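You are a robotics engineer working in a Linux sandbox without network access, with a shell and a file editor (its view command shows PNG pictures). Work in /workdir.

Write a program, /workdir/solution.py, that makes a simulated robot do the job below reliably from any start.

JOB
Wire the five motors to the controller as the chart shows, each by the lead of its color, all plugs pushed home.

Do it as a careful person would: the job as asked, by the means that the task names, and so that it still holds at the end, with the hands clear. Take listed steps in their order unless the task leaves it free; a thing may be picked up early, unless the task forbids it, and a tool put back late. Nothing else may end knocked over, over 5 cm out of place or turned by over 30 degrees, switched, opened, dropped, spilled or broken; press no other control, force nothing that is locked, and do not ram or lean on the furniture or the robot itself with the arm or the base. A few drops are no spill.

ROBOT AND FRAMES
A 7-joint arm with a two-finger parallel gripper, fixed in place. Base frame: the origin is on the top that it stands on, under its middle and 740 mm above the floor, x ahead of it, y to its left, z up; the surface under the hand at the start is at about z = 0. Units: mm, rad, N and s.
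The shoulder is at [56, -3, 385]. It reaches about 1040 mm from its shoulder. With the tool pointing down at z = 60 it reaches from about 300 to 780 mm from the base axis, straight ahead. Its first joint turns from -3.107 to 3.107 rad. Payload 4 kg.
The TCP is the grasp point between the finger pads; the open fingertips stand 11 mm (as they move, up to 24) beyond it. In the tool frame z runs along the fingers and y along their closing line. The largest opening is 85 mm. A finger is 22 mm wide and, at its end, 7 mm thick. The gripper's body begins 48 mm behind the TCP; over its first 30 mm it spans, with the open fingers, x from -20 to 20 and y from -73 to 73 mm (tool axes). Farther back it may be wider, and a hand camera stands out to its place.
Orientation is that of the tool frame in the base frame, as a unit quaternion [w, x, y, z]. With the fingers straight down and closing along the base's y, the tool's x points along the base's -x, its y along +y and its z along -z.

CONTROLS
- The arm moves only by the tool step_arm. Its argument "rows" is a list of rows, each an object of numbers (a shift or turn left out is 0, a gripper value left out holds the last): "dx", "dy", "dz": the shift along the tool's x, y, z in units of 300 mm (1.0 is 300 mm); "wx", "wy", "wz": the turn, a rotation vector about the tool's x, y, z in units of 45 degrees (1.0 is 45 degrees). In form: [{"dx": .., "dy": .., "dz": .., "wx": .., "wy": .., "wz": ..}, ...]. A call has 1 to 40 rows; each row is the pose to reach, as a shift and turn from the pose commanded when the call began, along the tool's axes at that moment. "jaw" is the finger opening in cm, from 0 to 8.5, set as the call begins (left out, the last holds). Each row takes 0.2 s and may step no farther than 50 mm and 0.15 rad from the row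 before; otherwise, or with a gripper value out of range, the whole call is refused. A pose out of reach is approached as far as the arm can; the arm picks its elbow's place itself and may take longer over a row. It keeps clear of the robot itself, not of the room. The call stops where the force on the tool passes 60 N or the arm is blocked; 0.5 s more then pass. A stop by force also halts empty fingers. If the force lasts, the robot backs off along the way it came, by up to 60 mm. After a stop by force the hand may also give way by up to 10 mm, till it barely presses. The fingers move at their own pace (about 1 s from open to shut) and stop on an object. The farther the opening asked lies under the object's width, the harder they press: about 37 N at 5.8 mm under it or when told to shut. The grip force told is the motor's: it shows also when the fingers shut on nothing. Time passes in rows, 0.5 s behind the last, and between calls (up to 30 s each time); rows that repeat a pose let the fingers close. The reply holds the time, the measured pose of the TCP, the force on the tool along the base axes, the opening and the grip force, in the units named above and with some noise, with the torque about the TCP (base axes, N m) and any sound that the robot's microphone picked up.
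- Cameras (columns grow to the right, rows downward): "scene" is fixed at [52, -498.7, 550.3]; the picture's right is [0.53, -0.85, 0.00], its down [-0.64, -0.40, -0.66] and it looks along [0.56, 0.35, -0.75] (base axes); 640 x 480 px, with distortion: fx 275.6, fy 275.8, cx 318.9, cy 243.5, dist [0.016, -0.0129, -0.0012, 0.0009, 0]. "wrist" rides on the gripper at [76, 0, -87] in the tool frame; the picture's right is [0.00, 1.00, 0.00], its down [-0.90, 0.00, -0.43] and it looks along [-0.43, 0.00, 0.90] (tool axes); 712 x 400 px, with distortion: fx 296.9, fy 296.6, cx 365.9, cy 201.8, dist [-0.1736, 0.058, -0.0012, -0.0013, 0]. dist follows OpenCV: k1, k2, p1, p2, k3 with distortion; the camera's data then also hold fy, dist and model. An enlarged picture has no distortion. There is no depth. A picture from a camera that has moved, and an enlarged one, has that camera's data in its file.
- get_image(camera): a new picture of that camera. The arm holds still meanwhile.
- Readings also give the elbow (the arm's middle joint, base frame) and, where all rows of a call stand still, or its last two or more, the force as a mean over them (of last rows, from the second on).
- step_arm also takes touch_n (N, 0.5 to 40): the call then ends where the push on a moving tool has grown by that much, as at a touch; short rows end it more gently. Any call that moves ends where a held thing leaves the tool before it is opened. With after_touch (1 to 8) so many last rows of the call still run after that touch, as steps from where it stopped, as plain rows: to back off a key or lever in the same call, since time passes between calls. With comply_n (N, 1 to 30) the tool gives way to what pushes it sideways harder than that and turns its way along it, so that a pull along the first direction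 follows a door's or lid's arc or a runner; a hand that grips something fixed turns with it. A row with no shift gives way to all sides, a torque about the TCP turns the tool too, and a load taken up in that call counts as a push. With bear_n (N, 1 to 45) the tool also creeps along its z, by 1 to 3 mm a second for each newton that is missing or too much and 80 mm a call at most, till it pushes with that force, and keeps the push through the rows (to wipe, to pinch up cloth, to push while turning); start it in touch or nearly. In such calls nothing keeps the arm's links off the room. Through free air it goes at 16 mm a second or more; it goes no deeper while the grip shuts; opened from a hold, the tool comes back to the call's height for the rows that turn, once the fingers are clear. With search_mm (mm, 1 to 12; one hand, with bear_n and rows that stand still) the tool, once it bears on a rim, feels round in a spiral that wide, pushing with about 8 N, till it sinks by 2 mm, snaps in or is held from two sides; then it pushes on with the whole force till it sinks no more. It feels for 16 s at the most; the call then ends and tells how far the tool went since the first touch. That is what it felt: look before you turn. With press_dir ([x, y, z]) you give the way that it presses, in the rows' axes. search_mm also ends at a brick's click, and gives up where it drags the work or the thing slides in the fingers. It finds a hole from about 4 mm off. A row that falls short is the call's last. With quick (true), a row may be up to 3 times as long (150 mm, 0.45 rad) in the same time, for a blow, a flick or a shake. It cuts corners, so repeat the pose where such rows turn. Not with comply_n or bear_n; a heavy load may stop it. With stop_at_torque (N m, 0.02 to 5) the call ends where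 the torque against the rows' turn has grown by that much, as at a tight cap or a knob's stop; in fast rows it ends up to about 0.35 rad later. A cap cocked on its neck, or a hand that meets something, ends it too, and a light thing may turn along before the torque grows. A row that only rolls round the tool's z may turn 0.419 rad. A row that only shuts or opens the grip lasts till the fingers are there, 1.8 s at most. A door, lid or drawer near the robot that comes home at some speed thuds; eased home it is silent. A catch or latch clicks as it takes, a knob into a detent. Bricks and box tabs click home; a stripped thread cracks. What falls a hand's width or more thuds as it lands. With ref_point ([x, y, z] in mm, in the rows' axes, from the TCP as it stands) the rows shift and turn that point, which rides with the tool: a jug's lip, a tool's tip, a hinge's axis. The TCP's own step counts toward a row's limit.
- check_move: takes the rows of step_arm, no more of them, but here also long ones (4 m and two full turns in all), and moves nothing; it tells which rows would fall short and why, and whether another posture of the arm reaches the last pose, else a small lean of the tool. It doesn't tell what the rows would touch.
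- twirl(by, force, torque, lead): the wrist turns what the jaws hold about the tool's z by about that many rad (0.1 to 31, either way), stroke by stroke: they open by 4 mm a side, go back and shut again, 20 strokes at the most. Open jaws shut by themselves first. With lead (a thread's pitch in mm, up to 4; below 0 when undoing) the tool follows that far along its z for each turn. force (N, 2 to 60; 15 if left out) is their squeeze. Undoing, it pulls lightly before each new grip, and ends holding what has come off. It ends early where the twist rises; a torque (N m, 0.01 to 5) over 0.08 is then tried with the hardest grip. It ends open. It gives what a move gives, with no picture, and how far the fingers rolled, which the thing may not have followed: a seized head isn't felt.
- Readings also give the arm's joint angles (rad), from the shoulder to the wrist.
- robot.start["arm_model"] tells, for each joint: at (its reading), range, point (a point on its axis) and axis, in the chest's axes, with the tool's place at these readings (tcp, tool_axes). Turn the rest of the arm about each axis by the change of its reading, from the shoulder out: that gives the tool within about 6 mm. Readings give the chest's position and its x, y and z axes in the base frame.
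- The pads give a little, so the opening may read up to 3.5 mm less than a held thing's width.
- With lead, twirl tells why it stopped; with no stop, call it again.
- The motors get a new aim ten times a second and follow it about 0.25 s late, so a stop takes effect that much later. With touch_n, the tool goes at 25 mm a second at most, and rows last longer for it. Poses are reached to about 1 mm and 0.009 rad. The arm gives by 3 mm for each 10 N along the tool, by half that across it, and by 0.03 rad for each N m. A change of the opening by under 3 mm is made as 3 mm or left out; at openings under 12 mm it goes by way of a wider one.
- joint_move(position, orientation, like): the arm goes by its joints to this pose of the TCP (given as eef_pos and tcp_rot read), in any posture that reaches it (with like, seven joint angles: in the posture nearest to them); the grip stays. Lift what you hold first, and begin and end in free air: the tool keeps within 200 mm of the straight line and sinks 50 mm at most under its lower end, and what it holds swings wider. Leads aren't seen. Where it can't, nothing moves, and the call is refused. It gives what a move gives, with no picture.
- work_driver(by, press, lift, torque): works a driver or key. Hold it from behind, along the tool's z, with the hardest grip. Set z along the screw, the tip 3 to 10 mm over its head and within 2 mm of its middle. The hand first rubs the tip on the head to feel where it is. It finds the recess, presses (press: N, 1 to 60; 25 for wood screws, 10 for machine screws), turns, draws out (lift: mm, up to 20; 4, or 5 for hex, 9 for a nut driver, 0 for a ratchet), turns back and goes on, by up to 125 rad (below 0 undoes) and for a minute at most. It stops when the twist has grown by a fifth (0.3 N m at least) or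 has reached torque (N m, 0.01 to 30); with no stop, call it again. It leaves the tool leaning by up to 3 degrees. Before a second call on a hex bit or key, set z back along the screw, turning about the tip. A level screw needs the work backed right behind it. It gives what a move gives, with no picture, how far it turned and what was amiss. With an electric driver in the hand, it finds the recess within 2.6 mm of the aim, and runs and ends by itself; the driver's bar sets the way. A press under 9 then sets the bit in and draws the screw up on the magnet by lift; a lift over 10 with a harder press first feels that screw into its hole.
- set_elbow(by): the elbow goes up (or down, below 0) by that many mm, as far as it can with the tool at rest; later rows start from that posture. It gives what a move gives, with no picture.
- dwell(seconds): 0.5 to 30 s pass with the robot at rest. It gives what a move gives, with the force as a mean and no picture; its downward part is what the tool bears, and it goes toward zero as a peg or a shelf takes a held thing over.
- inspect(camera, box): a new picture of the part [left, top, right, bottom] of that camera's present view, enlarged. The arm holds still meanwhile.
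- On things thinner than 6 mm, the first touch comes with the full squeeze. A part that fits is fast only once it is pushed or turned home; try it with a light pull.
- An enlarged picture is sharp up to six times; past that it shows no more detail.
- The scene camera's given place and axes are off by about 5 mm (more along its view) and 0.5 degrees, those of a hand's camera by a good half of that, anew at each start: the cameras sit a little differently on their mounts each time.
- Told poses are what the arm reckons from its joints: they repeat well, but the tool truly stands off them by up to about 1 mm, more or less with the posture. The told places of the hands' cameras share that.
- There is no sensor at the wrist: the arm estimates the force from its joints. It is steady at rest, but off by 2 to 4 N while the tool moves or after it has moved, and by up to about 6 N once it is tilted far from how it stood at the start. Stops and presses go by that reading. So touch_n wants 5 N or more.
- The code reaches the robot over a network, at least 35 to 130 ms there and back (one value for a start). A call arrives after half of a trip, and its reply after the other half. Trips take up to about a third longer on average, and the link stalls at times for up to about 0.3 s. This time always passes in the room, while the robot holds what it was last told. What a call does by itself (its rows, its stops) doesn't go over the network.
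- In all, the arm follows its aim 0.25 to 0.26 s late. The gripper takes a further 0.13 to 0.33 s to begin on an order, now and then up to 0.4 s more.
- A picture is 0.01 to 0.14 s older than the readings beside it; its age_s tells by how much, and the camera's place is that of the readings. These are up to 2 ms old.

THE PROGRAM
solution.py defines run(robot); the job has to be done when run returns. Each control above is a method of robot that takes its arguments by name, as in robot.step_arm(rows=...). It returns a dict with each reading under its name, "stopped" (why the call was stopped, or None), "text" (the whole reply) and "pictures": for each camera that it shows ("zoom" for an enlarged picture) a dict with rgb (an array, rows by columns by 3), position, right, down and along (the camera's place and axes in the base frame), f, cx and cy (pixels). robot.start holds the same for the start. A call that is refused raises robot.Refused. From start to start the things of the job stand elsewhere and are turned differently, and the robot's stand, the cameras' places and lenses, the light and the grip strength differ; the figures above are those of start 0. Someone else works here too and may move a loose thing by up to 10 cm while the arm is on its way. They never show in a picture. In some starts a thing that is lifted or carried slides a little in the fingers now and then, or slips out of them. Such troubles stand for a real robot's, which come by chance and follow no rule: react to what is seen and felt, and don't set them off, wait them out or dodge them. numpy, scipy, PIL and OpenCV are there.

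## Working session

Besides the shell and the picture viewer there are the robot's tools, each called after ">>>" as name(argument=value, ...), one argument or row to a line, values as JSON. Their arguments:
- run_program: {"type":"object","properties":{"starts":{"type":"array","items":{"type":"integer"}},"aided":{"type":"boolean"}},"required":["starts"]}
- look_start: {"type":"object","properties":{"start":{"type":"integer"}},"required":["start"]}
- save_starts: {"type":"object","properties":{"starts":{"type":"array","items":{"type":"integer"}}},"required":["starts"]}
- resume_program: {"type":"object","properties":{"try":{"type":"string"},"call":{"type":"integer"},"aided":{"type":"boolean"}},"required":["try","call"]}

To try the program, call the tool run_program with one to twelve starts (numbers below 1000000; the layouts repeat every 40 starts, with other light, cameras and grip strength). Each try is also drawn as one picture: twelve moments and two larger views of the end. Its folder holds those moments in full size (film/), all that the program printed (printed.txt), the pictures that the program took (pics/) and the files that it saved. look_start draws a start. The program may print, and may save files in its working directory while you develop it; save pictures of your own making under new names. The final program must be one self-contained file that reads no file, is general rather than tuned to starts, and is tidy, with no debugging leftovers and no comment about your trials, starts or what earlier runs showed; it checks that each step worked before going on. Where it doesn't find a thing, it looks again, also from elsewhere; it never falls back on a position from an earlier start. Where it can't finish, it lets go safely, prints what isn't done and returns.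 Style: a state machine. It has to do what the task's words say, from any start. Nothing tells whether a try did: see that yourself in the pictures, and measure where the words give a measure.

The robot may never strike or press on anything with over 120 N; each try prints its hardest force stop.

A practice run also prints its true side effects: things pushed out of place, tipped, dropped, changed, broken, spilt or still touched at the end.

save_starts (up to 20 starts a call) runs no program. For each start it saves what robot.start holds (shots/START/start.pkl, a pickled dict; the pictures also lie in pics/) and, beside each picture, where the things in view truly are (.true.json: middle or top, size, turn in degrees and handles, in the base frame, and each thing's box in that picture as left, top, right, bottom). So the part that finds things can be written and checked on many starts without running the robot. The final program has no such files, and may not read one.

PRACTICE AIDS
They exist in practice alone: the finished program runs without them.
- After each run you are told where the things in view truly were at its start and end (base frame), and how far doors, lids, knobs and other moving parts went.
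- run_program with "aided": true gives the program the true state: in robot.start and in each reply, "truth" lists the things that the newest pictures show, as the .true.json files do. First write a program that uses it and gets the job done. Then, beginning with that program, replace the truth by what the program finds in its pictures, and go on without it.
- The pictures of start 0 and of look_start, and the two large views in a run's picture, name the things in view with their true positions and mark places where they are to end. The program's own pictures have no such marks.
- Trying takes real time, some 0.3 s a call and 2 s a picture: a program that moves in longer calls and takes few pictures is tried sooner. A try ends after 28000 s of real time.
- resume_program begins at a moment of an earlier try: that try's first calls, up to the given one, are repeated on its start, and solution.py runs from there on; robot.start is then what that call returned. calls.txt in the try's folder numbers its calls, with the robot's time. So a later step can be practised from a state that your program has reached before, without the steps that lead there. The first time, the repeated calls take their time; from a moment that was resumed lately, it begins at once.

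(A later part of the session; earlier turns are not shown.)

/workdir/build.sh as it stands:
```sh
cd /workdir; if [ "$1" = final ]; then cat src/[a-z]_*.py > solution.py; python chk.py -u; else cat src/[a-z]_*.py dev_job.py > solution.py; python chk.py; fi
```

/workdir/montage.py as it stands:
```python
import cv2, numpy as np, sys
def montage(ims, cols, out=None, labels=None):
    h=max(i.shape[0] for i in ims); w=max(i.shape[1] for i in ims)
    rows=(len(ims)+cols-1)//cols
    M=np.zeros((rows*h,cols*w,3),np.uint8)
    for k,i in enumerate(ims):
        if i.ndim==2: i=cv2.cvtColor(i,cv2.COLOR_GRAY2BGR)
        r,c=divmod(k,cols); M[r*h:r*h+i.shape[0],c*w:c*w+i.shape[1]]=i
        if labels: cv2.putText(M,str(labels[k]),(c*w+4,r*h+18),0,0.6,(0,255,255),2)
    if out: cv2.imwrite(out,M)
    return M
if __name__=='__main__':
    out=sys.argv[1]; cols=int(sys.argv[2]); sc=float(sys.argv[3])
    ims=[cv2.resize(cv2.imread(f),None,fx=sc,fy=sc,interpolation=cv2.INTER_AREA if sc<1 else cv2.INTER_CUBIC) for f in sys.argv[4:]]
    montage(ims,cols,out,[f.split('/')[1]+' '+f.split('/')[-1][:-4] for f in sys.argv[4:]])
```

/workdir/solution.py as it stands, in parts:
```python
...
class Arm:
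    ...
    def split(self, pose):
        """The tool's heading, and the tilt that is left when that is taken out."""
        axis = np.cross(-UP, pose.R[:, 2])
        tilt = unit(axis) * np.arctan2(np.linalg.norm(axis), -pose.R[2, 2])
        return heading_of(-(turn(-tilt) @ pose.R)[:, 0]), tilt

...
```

View /workdir/v/w.png

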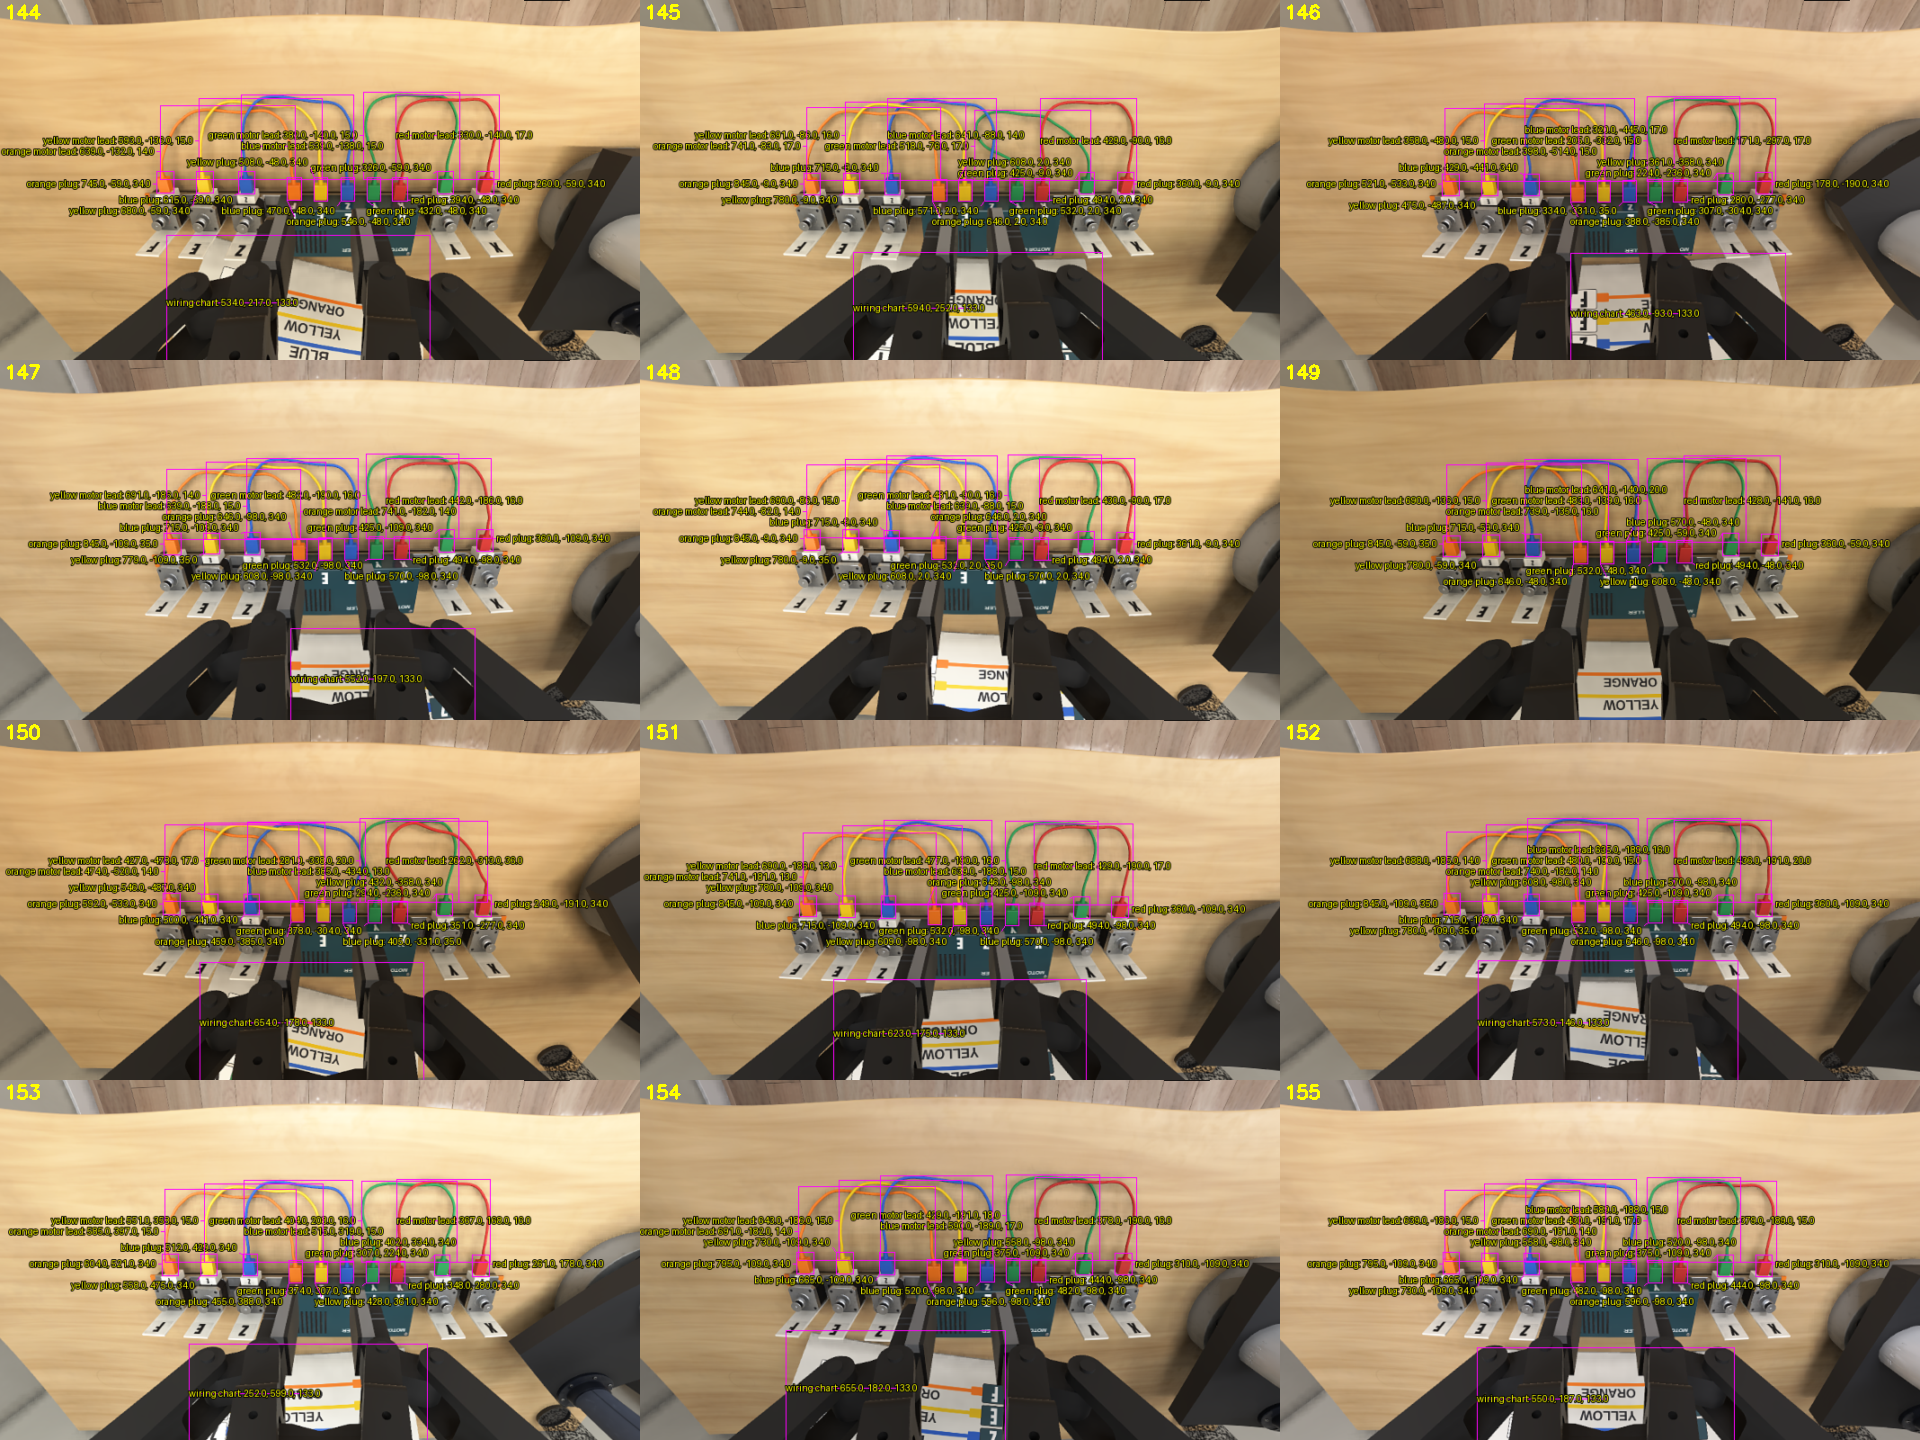

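>>> run_program(
  starts=[156,157,158,159,161,162,163,164,165,166,168,169],
)

```text
start 156: the program ran to its end; ended at 852 s after 435 calls; force stops 0; side effects: none; picture: runs/056_start156/film.png
truly, at the start (base frame, mm): red motor lead middle [436.0, 5.0, 3.0]; red plug middle [512.0, -51.0, 6.0], turned -145.0 degrees; red plug middle [462.0, -85.0, 6.0], turned -145.0 degrees; green motor lead middle [786.0, 37.0, 3.0]; green plug middle [781.0, -58.0, 6.0], turned 160.0 degrees; green plug middle [726.0, -35.0, 6.0], turned 158.0 degrees; blue motor lead middle [257.0, 85.0, 3.0]; blue plug middle [304.0, 4.0, 6.0], turned -168.0 degrees; blue plug middle [245.0, -8.0, 6.0], turned -168.0 degrees; yellow motor lead middle [886.0, 89.0, 3.0]; yellow plug middle [908.0, -2.0, 6.0], turned 175.0 degrees; yellow plug middle [849.0, 3.0, 6.0], turned 175.0 degrees; orange motor lead middle [568.0, 31.0, 3.0]; orange plug middle [627.0, -41.0, 6.0], turned -159.0 degrees; orange plug middle [571.0, -62.0, 6.0], turned -159.0 degrees
truly, at the end (base frame, mm): red motor lead middle [770.0, -11.0, 16.0]; red plug middle [840.0, -91.0, 34.0], turned -180.0 degrees; red plug middle [706.0, -102.0, 34.0], turned 179.0 degrees; green motor lead middle [718.0, -11.0, 14.0]; green plug middle [775.0, -91.0, 34.0], turned -180.0 degrees; green plug middle [668.0, -102.0, 34.0], turned 180.0 degrees; blue motor lead middle [574.0, -14.0, 18.0]; blue plug middle [630.0, -102.0, 34.0], turned 180.0 degrees; blue plug middle [485.0, -91.0, 34.0], turned -180.0 degrees; yellow motor lead middle [509.0, -12.0, 18.0]; yellow plug middle [592.0, -102.0, 34.0], turned -180.0 degrees; yellow plug middle [420.0, -91.0, 34.0], turned 179.0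 degrees; orange motor lead middle [456.0, -18.0, 14.0]; orange plug middle [554.0, -102.0, 34.0], turned -179.0 degrees; orange plug middle [355.0, -91.0, 34.0], turned 179.0 degrees; wiring chart middle [674.0, -355.0, 133.0], turned -171.0 degrees

start 157: the program ran to its end; ended at 720 s after 396 calls; force stops 0; side effects: none; picture: runs/056_start157/film.png
truly, at the start (base frame, mm): red motor lead middle [711.0, -288.0, 3.0]; red plug middle [703.0, -195.0, 6.0], turned -14.0 degrees; red plug middle [762.0, -209.0, 6.0], turned -14.0 degrees; green motor lead middle [489.0, -278.0, 3.0]; green plug middle [417.0, -218.0, 6.0], turned 32.0 degrees; green plug middle [468.0, -186.0, 6.0], turned 32.0 degrees; blue motor lead middle [924.0, -194.0, 3.0]; blue plug middle [893.0, -106.0, 6.0], turned 1.0 degrees; blue plug middle [953.0, -105.0, 6.0], turned 1.0 degrees; yellow motor lead middle [289.0, -194.0, 3.0]; yellow plug middle [213.0, -139.0, 6.0], turned 35.0 degrees; yellow plug middle [261.0, -104.0, 6.0], turned 35.0 degrees; orange motor lead middle [649.0, -207.0, 4.0]; orange plug middle [657.0, -109.0, 6.0], turned -20.0 degrees; orange plug middle [713.0, -130.0, 6.0], turned -20.0 degrees; wiring chart middle [606.0, 176.0, 133.0], turned -1.0 degrees
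truly, at the end (base frame, mm): red motor lead middle [428.0, -190.0, 17.0]; red plug middle [360.0, -109.0, 34.0], turned 1.0 degrees; red plug middle [494.0, -98.0, 34.0], turned 0.0 degrees; green motor lead middle [481.0, -190.0, 15.0]; green plug middle [425.0, -109.0, 34.0], turned 0.0 degrees; green plug middle [532.0, -98.0, 34.0], turned 0.0 degrees; blue motor lead middle [641.0, -190.0, 20.0]; blue plug middle [715.0, -109.0, 34.0], turned 180.0 degrees; blue plug middle [570.0, -98.0, 34.0], turned -180.0 degrees; yellow motor lead middle [689.0, -187.0, 15.0]; yellow plug middle [608.0, -98.0, 34.0], turned 1.0 degrees; yellow plug middle [779.0, -109.0, 34.0], turned -1.0 degrees; orange motor lead middle [740.0, -187.0, 17.0]; orange plug middle [646.0, -98.0, 34.0], turned 0.0 degrees; orange plug middle [844.0, -109.0, 34.0], turned -2.0 degrees; wiring chart middle [606.0, 176.0, 133.0], turned -1.0 degrees

start 158: the program ran to its end; ended at 782 s after 403 calls; force stops 0; side effects: none; picture: runs/056_start158/film.png
truly, at the start (base frame, mm): red motor lead middle [323.0, 212.0, 3.0]; red plug middle [389.0, 145.0, 6.0], turned -152.0 degrees; red plug middle [336.0, 118.0, 6.0], turned -153.0 degrees; green motor lead middle [727.0, 165.0, 3.0]; green plug middle [689.0, 71.0, 6.0], turned 145.0 degrees; green plug middle [647.0, 125.0, 6.0], turned 138.0 degrees; blue motor lead middle [307.0, 301.0, -1.0]; blue plug middle [319.0, 207.0, 7.0], turned 167.0 degrees; blue plug middle [245.0, 223.0, 6.0], turned 159.0 degrees; yellow motor lead middle [933.0, 94.0, 3.0]; yellow plug middle [946.0, 1.0, 6.0], turned 169.0 degrees; yellow plug middle [887.0, 13.0, 6.0], turned 169.0 degrees; orange motor lead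 middle [601.0, 171.0, 3.0]; orange plug middle [582.0, 79.0, 6.0], turned 151.0 degrees; orange plug middle [530.0, 110.0, 6.0], turned 150.0 degrees
truly, at the end (base frame, mm): red motor lead middle [723.0, 140.0, 16.0]; red plug middle [789.0, 59.0, 34.0], turned -177.0 degrees; red plug middle [656.0, 48.0, 34.0], turned 180.0 degrees; green motor lead middle [668.0, 140.0, 15.0]; green plug middle [725.0, 59.0, 34.0], turned -179.0 degrees; green plug middle [618.0, 48.0, 34.0], turned 180.0 degrees; blue motor lead middle [510.0, 139.0, 15.0]; blue plug middle [580.0, 48.0, 34.0], turned -179.0 degrees; blue plug middle [435.0, 59.0, 34.0], turned 179.0 degrees; yellow motor lead middle [460.0, 136.0, 19.0]; yellow plug middle [370.0, 59.0, 35.0], turned 0.0 degrees; yellow plug middle [542.0, 48.0, 34.0], turned 1.0 degrees; orange motor lead middle [407.0, 133.0, 15.0]; orange plug middle [504.0, 48.0, 34.0], turned -179.0 degrees; orange plug middle [305.0, 59.0, 34.0], turned 179.0 degrees; wiring chart middle [499.0, -248.0, 133.0], turned 176.0 degrees

start 159: the program ran to its end; ended at 833 s after 451 calls; force stops 0; side effects: none; picture: runs/056_start159/film.png
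truly, at the start (base frame, mm): red motor lead middle [783.0, -253.0, 3.0]; red plug middle [743.0, -168.0, 6.0], turned 6.0 degrees; red plug middle [803.0, -162.0, 6.0], turned 6.0 degrees; green motor lead middle [417.0, -257.0, 4.0]; green plug middle [410.0, -164.0, 6.0], turned -14.0 degrees; green plug middle [468.0, -177.0, 6.0], turned -15.0 degrees; blue motor lead middle [912.0, -212.0, 3.0]; blue plug middle [892.0, -120.0, 6.0], turned -7.0 degrees; blue plug middle [951.0, -127.0, 6.0], turned -7.0 degrees; yellow motor lead middle [342.0, -284.0, 4.0]; yellow plug middle [293.0, -204.0, 6.0], turned 12.0 degrees; yellow plug middle [353.0, -191.0, 6.0], turned 12.0 degrees; orange motor lead middle [513.0, -274.0, 3.0]; orange plug middle [527.0, -181.0, 6.0], turned -27.0 degrees; orange plug middle [581.0, -208.0, 6.0], turned -28.0 degrees; wiring chart middle [675.0, 113.0, 133.0], turned -2.0 degrees
truly, at the end (base frame, mm): red motor lead middle [431.0, -190.0, 17.0]; red plug middle [360.0, -109.0, 34.0], turned 1.0 degrees; red plug middle [494.0, -98.0, 34.0], turned 0.0 degrees; green motor lead middle [480.0, -190.0, 15.0]; green plug middle [425.0, -109.0, 34.0], turned 0.0 degrees; green plug middle [532.0, -98.0, 34.0], turned 0.0 degrees; blue motor lead middle [636.0, -187.0, 24.0]; blue plug middle [715.0, -109.0, 34.0], turned 0.0 degrees; blue plug middle [570.0, -98.0, 34.0], turned 180.0 degrees; yellow motor lead middle [690.0, -186.0, 14.0]; yellow plug middle [608.0, -98.0, 34.0], turned 1.0 degrees; yellow plug middle [780.0, -109.0, 34.0], turned 0.0 degrees; orange motor lead middle [740.0, -183.0, 14.0]; orange plug middle [646.0, -98.0, 34.0], turned 1.0 degrees; orange plug middle [844.0, -109.0, 34.0], turned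 -3.0 degrees; wiring chart middle [675.0, 113.0, 133.0], turned -2.0 degrees

start 161: the program ran to its end; ended at 705 s after 381 calls; force stops 0; side effects: none; picture: runs/056_start161/film.png
truly, at the start (base frame, mm): red motor lead middle [450.0, 37.0, 4.0]; red plug middle [522.0, -23.0, 6.0], turned -148.0 degrees; red plug middle [471.0, -55.0, 6.0], turned -148.0 degrees; green motor lead middle [746.0, 65.0, 3.0]; green plug middle [740.0, -27.0, 6.0], turned 146.0 degrees; green plug middle [690.0, 7.0, 6.0], turned 146.0 degrees; blue motor lead middle [365.0, 43.0, 4.0]; blue plug middle [356.0, -52.0, 7.0], turned 156.0 degrees; blue plug middle [301.0, -26.0, 6.0], turned 156.0 degrees; yellow motor lead middle [793.0, 141.0, 0.0]; yellow plug middle [830.0, 54.0, 6.0], turned -175.0 degrees; yellow plug middle [770.0, 50.0, 6.0], turned -175.0 degrees; orange motor lead middle [622.0, -2.0, 3.0]; orange plug middle [677.0, -82.0, 6.0], turned -170.0 degrees; orange plug middle [618.0, -93.0, 6.0], turned -170.0 degrees
truly, at the end (base frame, mm): red motor lead middle [769.0, -11.0, 16.0]; red plug middle [840.0, -91.0, 34.0], turned -180.0 degrees; red plug middle [706.0, -102.0, 34.0], turned 180.0 degrees; green motor lead middle [709.0, -17.0, 15.0]; green plug middle [775.0, -91.0, 34.0], turned -180.0 degrees; green plug middle [668.0, -102.0, 34.0], turned 180.0 degrees; blue motor lead middle [563.0, -11.0, 19.0]; blue plug middle [485.0, -91.0, 34.0], turned 0.0 degrees; blue plug middle [630.0, -102.0, 34.0], turned 0.0 degrees; yellow motor lead middle [509.0, -13.0, 15.0]; yellow plug middle [592.0, -102.0, 34.0], turned -179.0 degrees; yellow plug middle [420.0, -91.0, 34.0], turned 179.0 degrees;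 orange motor lead middle [454.0, -16.0, 15.0]; orange plug middle [554.0, -102.0, 34.0], turned -179.0 degrees; orange plug middle [355.0, -91.0, 34.0], turned 179.0 degrees; wiring chart middle [709.0, -371.0, 133.0], turned -173.0 degrees

start 162: the program ran to its end; ended at 777 s after 406 calls; force stops 0; side effects: none; picture: runs/056_start162/film.png
truly, at the start (base frame, mm): red motor lead middle [550.0, 343.0, 4.0]; red plug middle [488.0, 412.0, 6.0], turned 24.0 degrees; red plug middle [542.0, 437.0, 6.0], turned 23.0 degrees; green motor lead middle [399.0, 124.0, 3.0]; green plug middle [345.0, 200.0, 6.0], turned 16.0 degrees; green plug middle [403.0, 218.0, 6.0], turned 16.0 degrees; blue motor lead middle [676.0, 455.0, 3.0]; blue plug middle [608.0, 519.0, 6.0], turned 28.0 degrees; blue plug middle [661.0, 547.0, 6.0], turned 28.0 degrees; yellow motor lead middle [359.0, 53.0, 4.0]; yellow plug middle [279.0, 104.0, 6.0], turned 39.0 degrees; yellow plug middle [327.0, 140.0, 6.0], turned 39.0 degrees; orange motor lead middle [510.0, 292.0, 3.0]; orange plug middle [420.0, 311.0, 6.0], turned 59.0 degrees; orange plug middle [447.0, 363.0, 7.0], turned 58.0 degrees
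truly, at the end (base frame, mm): red motor lead middle [366.0, 170.0, 17.0]; red plug middle [261.0, 178.0, 35.0], turned 46.0 degrees; red plug middle [347.0, 280.0, 34.0], turned 44.0 degrees; green motor lead middle [403.0, 206.0, 15.0]; green plug middle [307.0, 224.0, 34.0], turned 46.0 degrees; green plug middle [374.0, 307.0, 34.0], turned 45.0 degrees; blue motor lead middle [515.0, 321.0, 13.0]; blue plug middle [401.0, 334.0, 34.0], turned 46.0 degrees; blue plug middle [511.0, 429.0, 34.0], turned 45.0 degrees; yellow motor lead middle [550.0, 357.0, 16.0]; yellow plug middle [428.0, 361.0, 34.0], turned 45.0 degrees; yellow plug middle [557.0, 475.0, 34.0], turned 45.0 degrees; orange motor lead middle [582.0, 395.0, 19.0]; orange plug middle [603.0, 521.0, 34.0], turned -135.0 degrees; orange plug middle [455.0, 388.0, 34.0], turned -134.0 degrees; wiring chart middle [311.0, 536.0, 133.0], turned 36.0 degrees

start 163: the program ran to its end; ended at 851 s after 467 calls; force stops 0; side effects: none; picture: runs/056_start163/film.png
truly, at the start (base frame, mm): red motor lead middle [341.0, -521.0, 4.0]; red plug middle [435.0, -485.0, 6.0], turned -87.0 degrees; red plug middle [426.0, -558.0, 6.0], turned -92.0 degrees; green motor lead middle [192.0, -334.0, 3.0]; green plug middle [210.0, -242.0, 6.0], turned -30.0 degrees; green plug middle [262.0, -272.0, 6.0], turned -30.0 degrees; blue motor lead middle [486.0, -715.0, 3.0]; blue plug middle [465.0, -624.0, 6.0], turned -6.0 degrees; blue plug middle [525.0, -630.0, 6.0], turned -6.0 degrees; yellow motor lead middle [-31.0, -262.0, 3.0]; yellow plug middle [33.0, -194.0, 6.0], turned -62.0 degrees; yellow plug middle [61.0, -247.0, 6.0], turned -62.0 degrees; orange motor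 lead middle [315.0, -524.0, 3.0]; orange plug middle [297.0, -436.0, 6.0], turned -8.0 degrees; orange plug middle [356.0, -436.0, 6.0], turned -8.0 degrees; wiring chart middle [473.0, -77.0, 133.0], turned -37.0 degrees
truly, at the end (base frame, mm): red motor lead middle [173.0, -299.0, 17.0]; red plug middle [178.0, -190.0, 35.0], turned -44.0 degrees; red plug middle [280.0, -277.0, 34.0], turned -45.0 degrees; green motor lead middle [204.0, -332.0, 15.0]; green plug middle [224.0, -236.0, 34.0], turned -45.0 degrees; green plug middle [307.0, -304.0, 34.0], turned -46.0 degrees; blue motor lead middle [320.0, -444.0, 16.0]; blue plug middle [334.0, -331.0, 35.0], turned -45.0 degrees; blue plug middle [429.0, -441.0, 34.0], turned -46.0 degrees; yellow motor lead middle [358.0, -480.0, 15.0]; yellow plug middle [361.0, -358.0, 34.0], turned -44.0 degrees; yellow plug middle [475.0, -487.0, 34.0], turned -45.0 degrees; orange motor lead middle [398.0, -514.0, 15.0]; orange plug middle [388.0, -384.0, 34.0], turned -44.0 degrees; orange plug middle [521.0, -533.0, 34.0], turned -46.0 degrees; wiring chart middle [473.0, -77.0, 133.0], turned -37.0 degrees

start 164: the program ran to its end; ended at 659 s after 352 calls; force stops 0; side effects: none; picture: runs/056_start164/film.png
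truly, at the start (base frame, mm): red motor lead middle [678.0, -138.0, 3.0]; red plug middle [703.0, -47.0, 6.0], turned -34.0 degrees; red plug middle [752.0, -81.0, 6.0], turned -34.0 degrees; green motor lead middle [465.0, -67.0, 3.0]; green plug middle [442.0, 24.0, 6.0], turned -3.0 degrees; green plug middle [501.0, 19.0, 6.0], turned -5.0 degrees; blue motor lead middle [883.0, -168.0, 2.0]; blue plug middle [841.0, -84.0, 6.0], turned 8.0 degrees; blue plug middle [900.0, -76.0, 6.0], turned 8.0 degrees; yellow motor lead middle [369.0, -106.0, 4.0]; yellow plug middle [336.0, -2.0, 6.0], turned 6.0 degrees; yellow plug middle [425.0, -33.0, 10.0], turned -14.0 degrees; orange motor lead middle [560.0, -116.0, 4.0]; orange plug middle [540.0, -28.0, 6.0], turned -8.0 degrees; orange plug middle [619.0, -28.0, 6.0], turned -20.0 degrees
truly, at the end (base frame, mm): red motor lead middle [432.0, -38.0, 13.0]; red plug middle [360.0, 41.0, 34.0], turned 1.0 degrees; red plug middle [494.0, 52.0, 34.0], turned 0.0 degrees; green motor lead middle [479.0, -41.0, 16.0]; green plug middle [425.0, 41.0, 34.0], turned 1.0 degrees; green plug middle [532.0, 52.0, 34.0], turned 0.0 degrees; blue motor lead middle [639.0, -38.0, 14.0]; blue plug middle [571.0, 52.0, 34.0], turned 1.0 degrees; blue plug middle [715.0, 41.0, 34.0], turned 0.0 degrees; yellow motor lead middle [691.0, -37.0, 16.0]; yellow plug middle [608.0, 52.0, 34.0], turned 0.0 degrees; yellow plug middle [780.0, 41.0, 34.0], turned -1.0 degrees; orange motor lead middle [741.0, -32.0, 13.0]; orange plug middle [646.0, 52.0, 34.0], turned 0.0 degrees; orange plug middle [845.0, 41.0, 34.0], turned -2.0 degrees; wiring chart middle [550.0, 257.0, 133.0], turned -5.0 degrees

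start 165: the program ran to its end; ended at 599 s after 340 calls; force stops 0; side effects: none; picture: runs/056_start165/film.png
truly, at the start (base frame, mm): red motor lead middle [303.0, -589.0, 3.0]; red plug middle [339.0, -502.0, 6.0], turned -41.0 degrees; red plug middle [384.0, -541.0, 6.0], turned -41.0 degrees; green motor lead middle [136.0, -364.0, 3.0]; green plug middle [147.0, -271.0, 6.0], turned -26.0 degrees; green plug middle [201.0, -297.0, 6.0], turned -26.0 degrees; blue motor lead middle [449.0, -596.0, 3.0]; blue plug middle [533.0, -553.0, 6.0], turned -81.0 degrees; blue plug middle [542.0, -613.0, 6.0], turned -81.0 degrees; yellow motor lead middle [-31.0, -282.0, 2.0]; yellow plug middle [44.0, -226.0, 6.0], turned -72.0 degrees; yellow plug middle [63.0, -283.0, 6.0], turned -72.0 degrees; orange motor lead middle [360.0, -516.0, 3.0]; orange plug middle [381.0, -424.0, 6.0], turned -32.0 degrees; orange plug middle [432.0, -456.0, 6.0], turned -32.0 degrees
truly, at the end (base frame, mm): red motor lead middle [169.0, -295.0, 17.0]; red plug middle [178.0, -190.0, 34.0], turned -44.0 degrees; red plug middle [280.0, -277.0, 35.0], turned -45.0 degrees; green motor lead middle [206.0, -333.0, 15.0]; green plug middle [224.0, -236.0, 34.0], turned -45.0 degrees; green plug middle [307.0, -304.0, 34.0], turned -46.0 degrees; blue motor lead middle [316.0, -442.0, 17.0]; blue plug middle [334.0, -331.0, 35.0], turned -45.0 degrees; blue plug middle [429.0, -441.0, 34.0], turned -45.0 degrees; yellow motor lead middle [358.0, -479.0, 15.0]; yellow plug middle [361.0, -358.0, 34.0], turned -44.0 degrees; yellow plug middle [475.0, -487.0, 34.0], turned -46.0 degrees; orange motor lead middle [395.0, -512.0, 15.0]; orange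 plug middle [388.0, -385.0, 34.0], turned -44.0 degrees; orange plug middle [520.0, -533.0, 34.0], turned -46.0 degrees; wiring chart middle [577.0, -189.0, 133.0], turned -59.0 degrees

start 166: the program ran to its end; ended at 694 s after 375 calls; force stops 0; side effects: none; picture: runs/056_start166/film.png
truly, at the start (base frame, mm): red motor lead middle [679.0, -239.0, 3.0]; red plug middle [675.0, -145.0, 6.0], turned -16.0 degrees; red plug middle [733.0, -162.0, 6.0], turned -16.0 degrees; green motor lead middle [393.0, -277.0, 4.0]; green plug middle [354.0, -191.0, 6.0], turned 5.0 degrees; green plug middle [414.0, -186.0, 6.0], turned 5.0 degrees; blue motor lead middle [876.0, -207.0, 3.0]; blue plug middle [826.0, -128.0, 6.0], turned 14.0 degrees; blue plug middle [884.0, -114.0, 6.0], turned 14.0 degrees; yellow motor lead middle [211.0, -151.0, 3.0]; yellow plug middle [152.0, -78.0, 6.0], turned 21.0 degrees; yellow plug middle [208.0, -57.0, 6.0], turned 21.0 degrees; orange motor lead middle [455.0, -250.0, 3.0]; orange plug middle [461.0, -156.0, 6.0], turned -23.0 degrees; orange plug middle [517.0, -179.0, 6.0], turned -23.0 degrees
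truly, at the end (base frame, mm): red motor lead middle [382.0, -189.0, 16.0]; red plug middle [310.0, -109.0, 34.0], turned 0.0 degrees; red plug middle [444.0, -98.0, 34.0], turned 0.0 degrees; green motor lead middle [430.0, -190.0, 15.0]; green plug middle [375.0, -109.0, 34.0], turned 0.0 degrees; green plug middle [482.0, -98.0, 34.0], turned 0.0 degrees; blue motor lead middle [589.0, -190.0, 21.0]; blue plug middle [665.0, -109.0, 34.0], turned 180.0 degrees; blue plug middle [520.0, -98.0, 34.0], turned 180.0 degrees; yellow motor lead middle [643.0, -186.0, 15.0]; yellow plug middle [558.0, -98.0, 34.0], turned 0.0 degrees; yellow plug middle [730.0, -109.0, 34.0], turned -1.0 degrees; orange motor lead middle [689.0, -183.0, 15.0]; orange plug middle [596.0, -98.0, 34.0], turned 1.0 degrees; orange plug middle [795.0, -109.0, 34.0], turned -1.0 degrees; wiring chart middle [574.0, 154.0, 133.0], turned -4.0 degrees

start 168: the program ran to its end; ended at 631 s after 341 calls; force stops 0; side effects: none; picture: runs/056_start168/film.png
truly, at the start (base frame, mm): red motor lead middle [645.0, 434.0, 3.0]; red plug middle [552.0, 447.0, 6.0], turned 63.0 degrees; red plug middle [579.0, 501.0, 6.0], turned 63.0 degrees; green motor lead middle [432.0, 129.0, 4.0]; green plug middle [359.0, 192.0, 6.0], turned 32.0 degrees; green plug middle [417.0, 221.0, 6.0], turned 28.0 degrees; blue motor lead middle [759.0, 419.0, 3.0]; blue plug middle [700.0, 492.0, 6.0], turned 20.0 degrees; blue plug middle [756.0, 513.0, 6.0], turned 20.0 degrees; yellow motor lead middle [345.0, 111.0, 3.0]; yellow plug middle [252.0, 125.0, 6.0], turned 63.0 degrees; yellow plug middle [280.0, 178.0, 6.0], turned 63.0 degrees; orange motor lead middle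 [548.0, 257.0, 3.0]; orange plug middle [468.0, 306.0, 6.0], turned 40.0 degrees; orange plug middle [514.0, 344.0, 6.0], turned 40.0 degrees
truly, at the end (base frame, mm): red motor lead middle [367.0, 169.0, 18.0]; red plug middle [261.0, 178.0, 34.0], turned 46.0 degrees; red plug middle [347.0, 280.0, 34.0], turned 45.0 degrees; green motor lead middle [403.0, 205.0, 15.0]; green plug middle [307.0, 224.0, 34.0], turned 45.0 degrees; green plug middle [374.0, 307.0, 34.0], turned 44.0 degrees; blue motor lead middle [515.0, 319.0, 15.0]; blue plug middle [401.0, 334.0, 34.0], turned 46.0 degrees; blue plug middle [511.0, 429.0, 34.0], turned 45.0 degrees; yellow motor lead middle [549.0, 358.0, 14.0]; yellow plug middle [428.0, 361.0, 34.0], turned 46.0 degrees; yellow plug middle [557.0, 475.0, 34.0], turned 45.0 degrees; orange motor lead middle [581.0, 396.0, 14.0]; orange plug middle [455.0, 388.0, 34.0], turned 46.0 degrees; orange plug middle [603.0, 520.0, 34.0], turned 44.0 degrees

start 169: the program ran to its end; ended at 1521 s after 826 calls; force stops 0; side effects: none; picture: runs/056_start169/film.png
truly, at the start (base frame, mm): red motor lead middle [671.0, -118.0, 9.0]; red plug middle [682.0, -20.0, 6.0], turned -24.0 degrees; red plug middle [737.0, -45.0, 6.0], turned -24.0 degrees; green motor lead middle [484.0, -131.0, 3.0]; green plug middle [414.0, -69.0, 6.0], turned 30.0 degrees; green plug middle [465.0, -39.0, 6.0], turned 30.0 degrees; blue motor lead middle [922.0, -185.0, 3.0]; blue plug middle [888.0, -97.0, 6.0], turned 2.0 degrees; blue plug middle [948.0, -95.0, 6.0], turned 2.0 degrees; yellow motor lead middle [360.0, -102.0, 3.0]; yellow plug middle [338.0, -14.0, 6.0], turned 4.0 degrees; yellow plug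 middle [398.0, -11.0, 6.0], turned 4.0 degrees; orange motor lead middle [648.0, -176.0, 3.0]; orange plug middle [590.0, -102.0, 6.0], turned 19.0 degrees; orange plug middle [647.0, -82.0, 6.0], turned 19.0 degrees; wiring chart middle [513.0, 301.0, 133.0], turned -9.0 degrees
truly, at the end (base frame, mm): red motor lead middle [429.0, -95.0, 19.0]; red plug middle [360.0, -9.0, 34.0], turned 1.0 degrees; red plug middle [493.0, 2.0, 34.0], turned -2.0 degrees; green motor lead middle [481.0, -90.0, 15.0]; green plug middle [425.0, -9.0, 34.0], turned 0.0 degrees; green plug middle [532.0, 2.0, 34.0], turned 0.0 degrees; blue motor lead middle [642.0, -88.0, 18.0]; blue plug middle [715.0, -9.0, 34.0], turned 180.0 degrees; blue plug middle [570.0, 2.0, 34.0], turned -180.0 degrees; yellow motor lead middle [683.0, -86.0, 14.0]; yellow plug middle [608.0, 2.0, 34.0], turned 1.0 degrees; yellow plug middle [780.0, -9.0, 34.0], turned 0.0 degrees; orange motor lead middle [740.0, -81.0, 13.0]; orange plug middle [646.0, 2.0, 34.0], turned 0.0 degrees; orange plug middle [845.0, -9.0, 34.0], turned -1.0 degrees
```

```bash
cd /workdir && md5sum solution.py old/solution_final_055.py; for d in runs/056_start1*; do echo "$d printed=$(wc -c < $d/printed.txt) surveys=$(( ($(grep -c get_image $d/calls.txt) - 2) / 3 )) same=$(cmp -s $d/solution.py solution.py && echo yes)"; done
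python - <<'E'
import cv2,glob,json,numpy as np
from montage import montage
ims=[];lab=[]
for d in sorted(glob.glob('runs/056_start1*')):
    im=cv2.imread(d+'/film.png'); ims.append(im[660:900,720:1200]); lab.append(d[-3:])
montage(ims,4,'v/w.png',lab)
d='runs/056_start169'
P=sorted(glob.glob(d+'/pics/*_wrist.png'))[3:]
print(len(P),[p.split('/')[-1] for p in P[:6]])
ims=[cv2.resize(cv2.imread(p)[:300,100:612],(384,225),interpolation=cv2.INTER_AREA) for p in P[1::3]]
montage(ims,5,'v/x.png',[p.split('/')[-1][:3] for p in P[1::3]])
E
```

```text
50ae309208a66ba0beaa4346eccd6411  solution.py
50ae309208a66ba0beaa4346eccd6411  old/solution_final_055.py
runs/056_start156 printed=0 surveys=13 same=yes
runs/056_start157 printed=0 surveys=13 same=yes
runs/056_start158 printed=0 surveys=13 same=yes
runs/056_start159 printed=0 surveys=14 same=yes
runs/056_start161 printed=0 surveys=11 same=yes
runs/056_start162 printed=0 surveys=11 same=yes
runs/056_start163 printed=0 surveys=15 same=yes
runs/056_start164 printed=0 surveys=10 same=yes
runs/056_start165 printed=0 surveys=10 same=yes
runs/056_start166 printed=0 surveys=11 same=yes
runs/056_start168 printed=0 surveys=10 same=yes
runs/056_start169 printed=0 surveys=28 same=yes
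84 ['034_wrist.png', '037_wrist.png', '040_wrist.png', '070_wrist.png', '072_wrist.png', '075_wrist.png']
```

View /workdir/v/w.png

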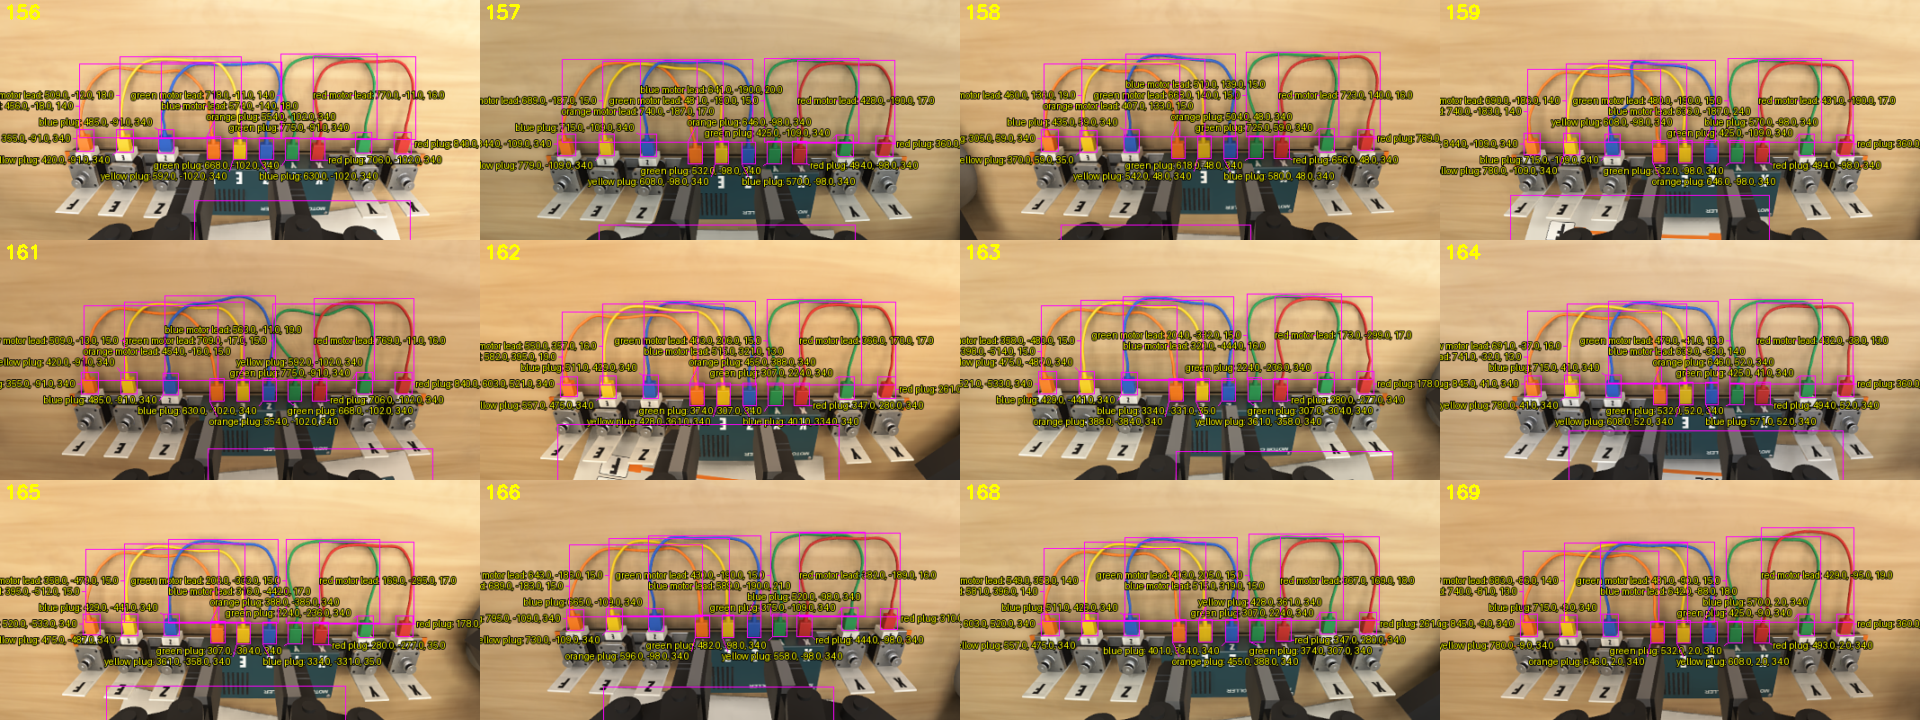

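View /workdir/v/x.png

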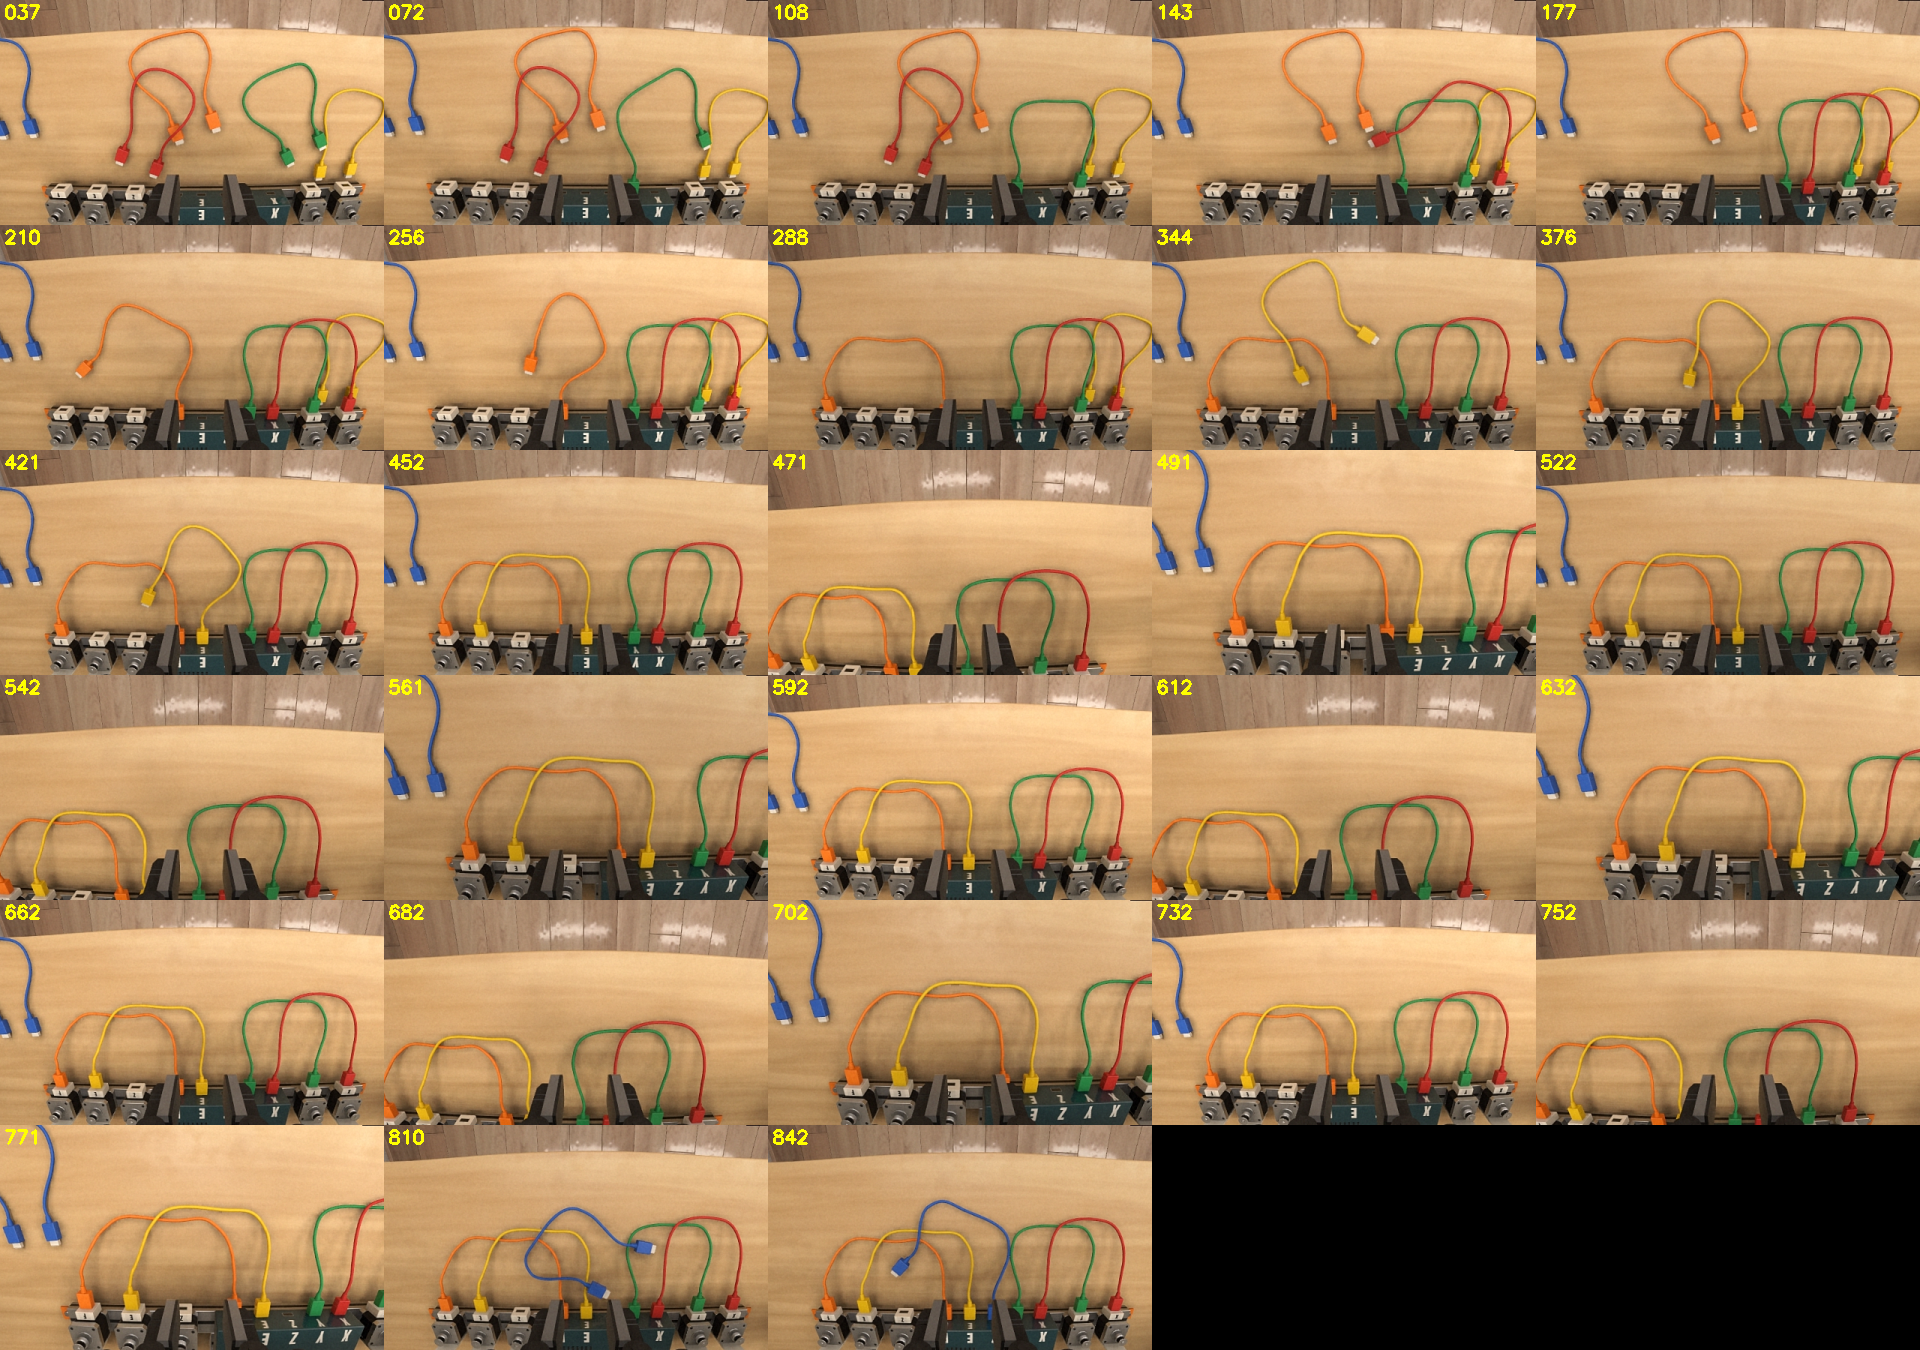

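```bash
cd /workdir && sed -n '440,830p' runs/056_start169/calls.txt | awk 'BEGIN{t=0}{d=$2-t;t=$2; if($4=="step_arm") printf " %.1f",d; else printf " %s#%s",substr($4,1,1),$1}' | fold -w 220; echo; sh build.sh | tail -1
```

```text
 825.6 g#441 j#442 2.5 g#444 4.6 i#446 2.1 i#448 2.0 i#450 5.7 i#452 2.5 i#454 2.0 i#456 4.6 1.2 1.4 3.2 1.4 1.4 1.6 1.3 1.6 5.0 1.5 2.1 g#469 2.3 g#471 j#472 2.6 g#474 5.1 i#476 2.1 i#478 2.0 i#480 5.0 i#482 2.4 i#484 2
.0 i#486 4.5 g#488 2.5 g#490 j#491 2.5 g#493 4.9 i#495 2.2 i#497 2.0 i#499 4.9 i#501 2.4 i#503 2.1 i#505 4.4 g#507 2.3 g#509 j#510 2.6 g#512 4.5 i#514 2.2 i#516 2.1 i#518 5.1 i#520 2.4 i#522 2.1 i#524 5.1 1.0 1.3 3.3 1.4
 1.4 1.7 1.3 1.6 5.0 1.4 2.1 g#537 2.2 g#539 j#540 2.4 g#542 5.3 i#544 2.2 i#546 2.1 i#548 5.1 i#550 2.5 i#552 2.1 i#554 4.5 g#556 2.5 g#558 j#559 2.4 g#561 5.1 i#563 2.1 i#565 2.0 i#567 4.8 i#569 2.4 i#571 2.1 i#573 4.2
 g#575 2.3 g#577 j#578 2.6 g#580 4.5 i#582 2.2 i#584 2.1 i#586 5.0 i#588 2.5 i#590 2.1 i#592 4.7 1.0 1.4 3.4 1.2 1.2 1.8 1.3 1.6 5.2 1.8 1.8 g#605 2.3 g#607 j#608 2.6 g#610 4.9 i#612 2.2 i#614 2.1 i#616 4.8 i#618 2.5 i#6
20 2.0 i#622 4.6 g#624 2.5 g#626 j#627 2.4 g#629 5.2 i#631 2.1 i#633 2.1 i#635 4.9 i#637 2.4 i#639 2.0 i#641 4.1 g#643 2.3 g#645 j#646 2.5 g#648 4.4 i#650 2.4 i#652 2.0 i#654 4.9 i#656 2.4 i#658 2.0 i#660 4.7 1.2 1.5 3.3
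 1.6 1.4 1.6 2.0 2.1 5.0 1.5 1.8 g#673 2.3 g#675 j#676 2.4 g#678 4.7 i#680 2.2 i#682 2.1 i#684 5.2 i#686 2.4 i#688 2.1 i#690 4.9 g#692 2.5 g#694 j#695 2.4 g#697 5.2 i#699 2.2 i#701 2.1 i#703 4.9 i#705 2.4 i#707 2.1 i#709
 4.4 g#711 2.3 g#713 j#714 2.7 g#716 4.4 i#718 2.2 i#720 2.1 i#722 5.5 i#724 3.1 i#726 2.0 i#728 3.9 1.0 1.4 3.3 1.2 3.4 12.9 5.6 1.6 13.3 1.6 1.8 1.4 1.8 2.0 1.6 5.1 1.4 2.4 g#748 2.2 g#750 j#751 2.4 g#753 3.5 i#755 2.1
 i#757 2.1 i#759 5.7 0.8 1.4 2.8 1.2 3.4 i#766 12.6 3.2 7.3 1.7 i#771 2.3 1.6 0.9 1.0 1.2 1.6 2.7 g#779 2.6 g#781 2.3 g#783 3.1 i#785 2.1 i#787 2.1 i#789 3.9 0.8 1.3 3.8 1.2 3.4 i#796 2.5 1.8 i#799 2.3 1.6 1.4 1.6 1.2 1.
6 1.5 i#807 1.8 i#809 1.8 i#811 2.5 i#813 1.6 i#815 1.6 i#817 1.6 i#819 1.6 i#821 1.8 i#823 1.8 i#825 3.0
ok 2055 lines
```

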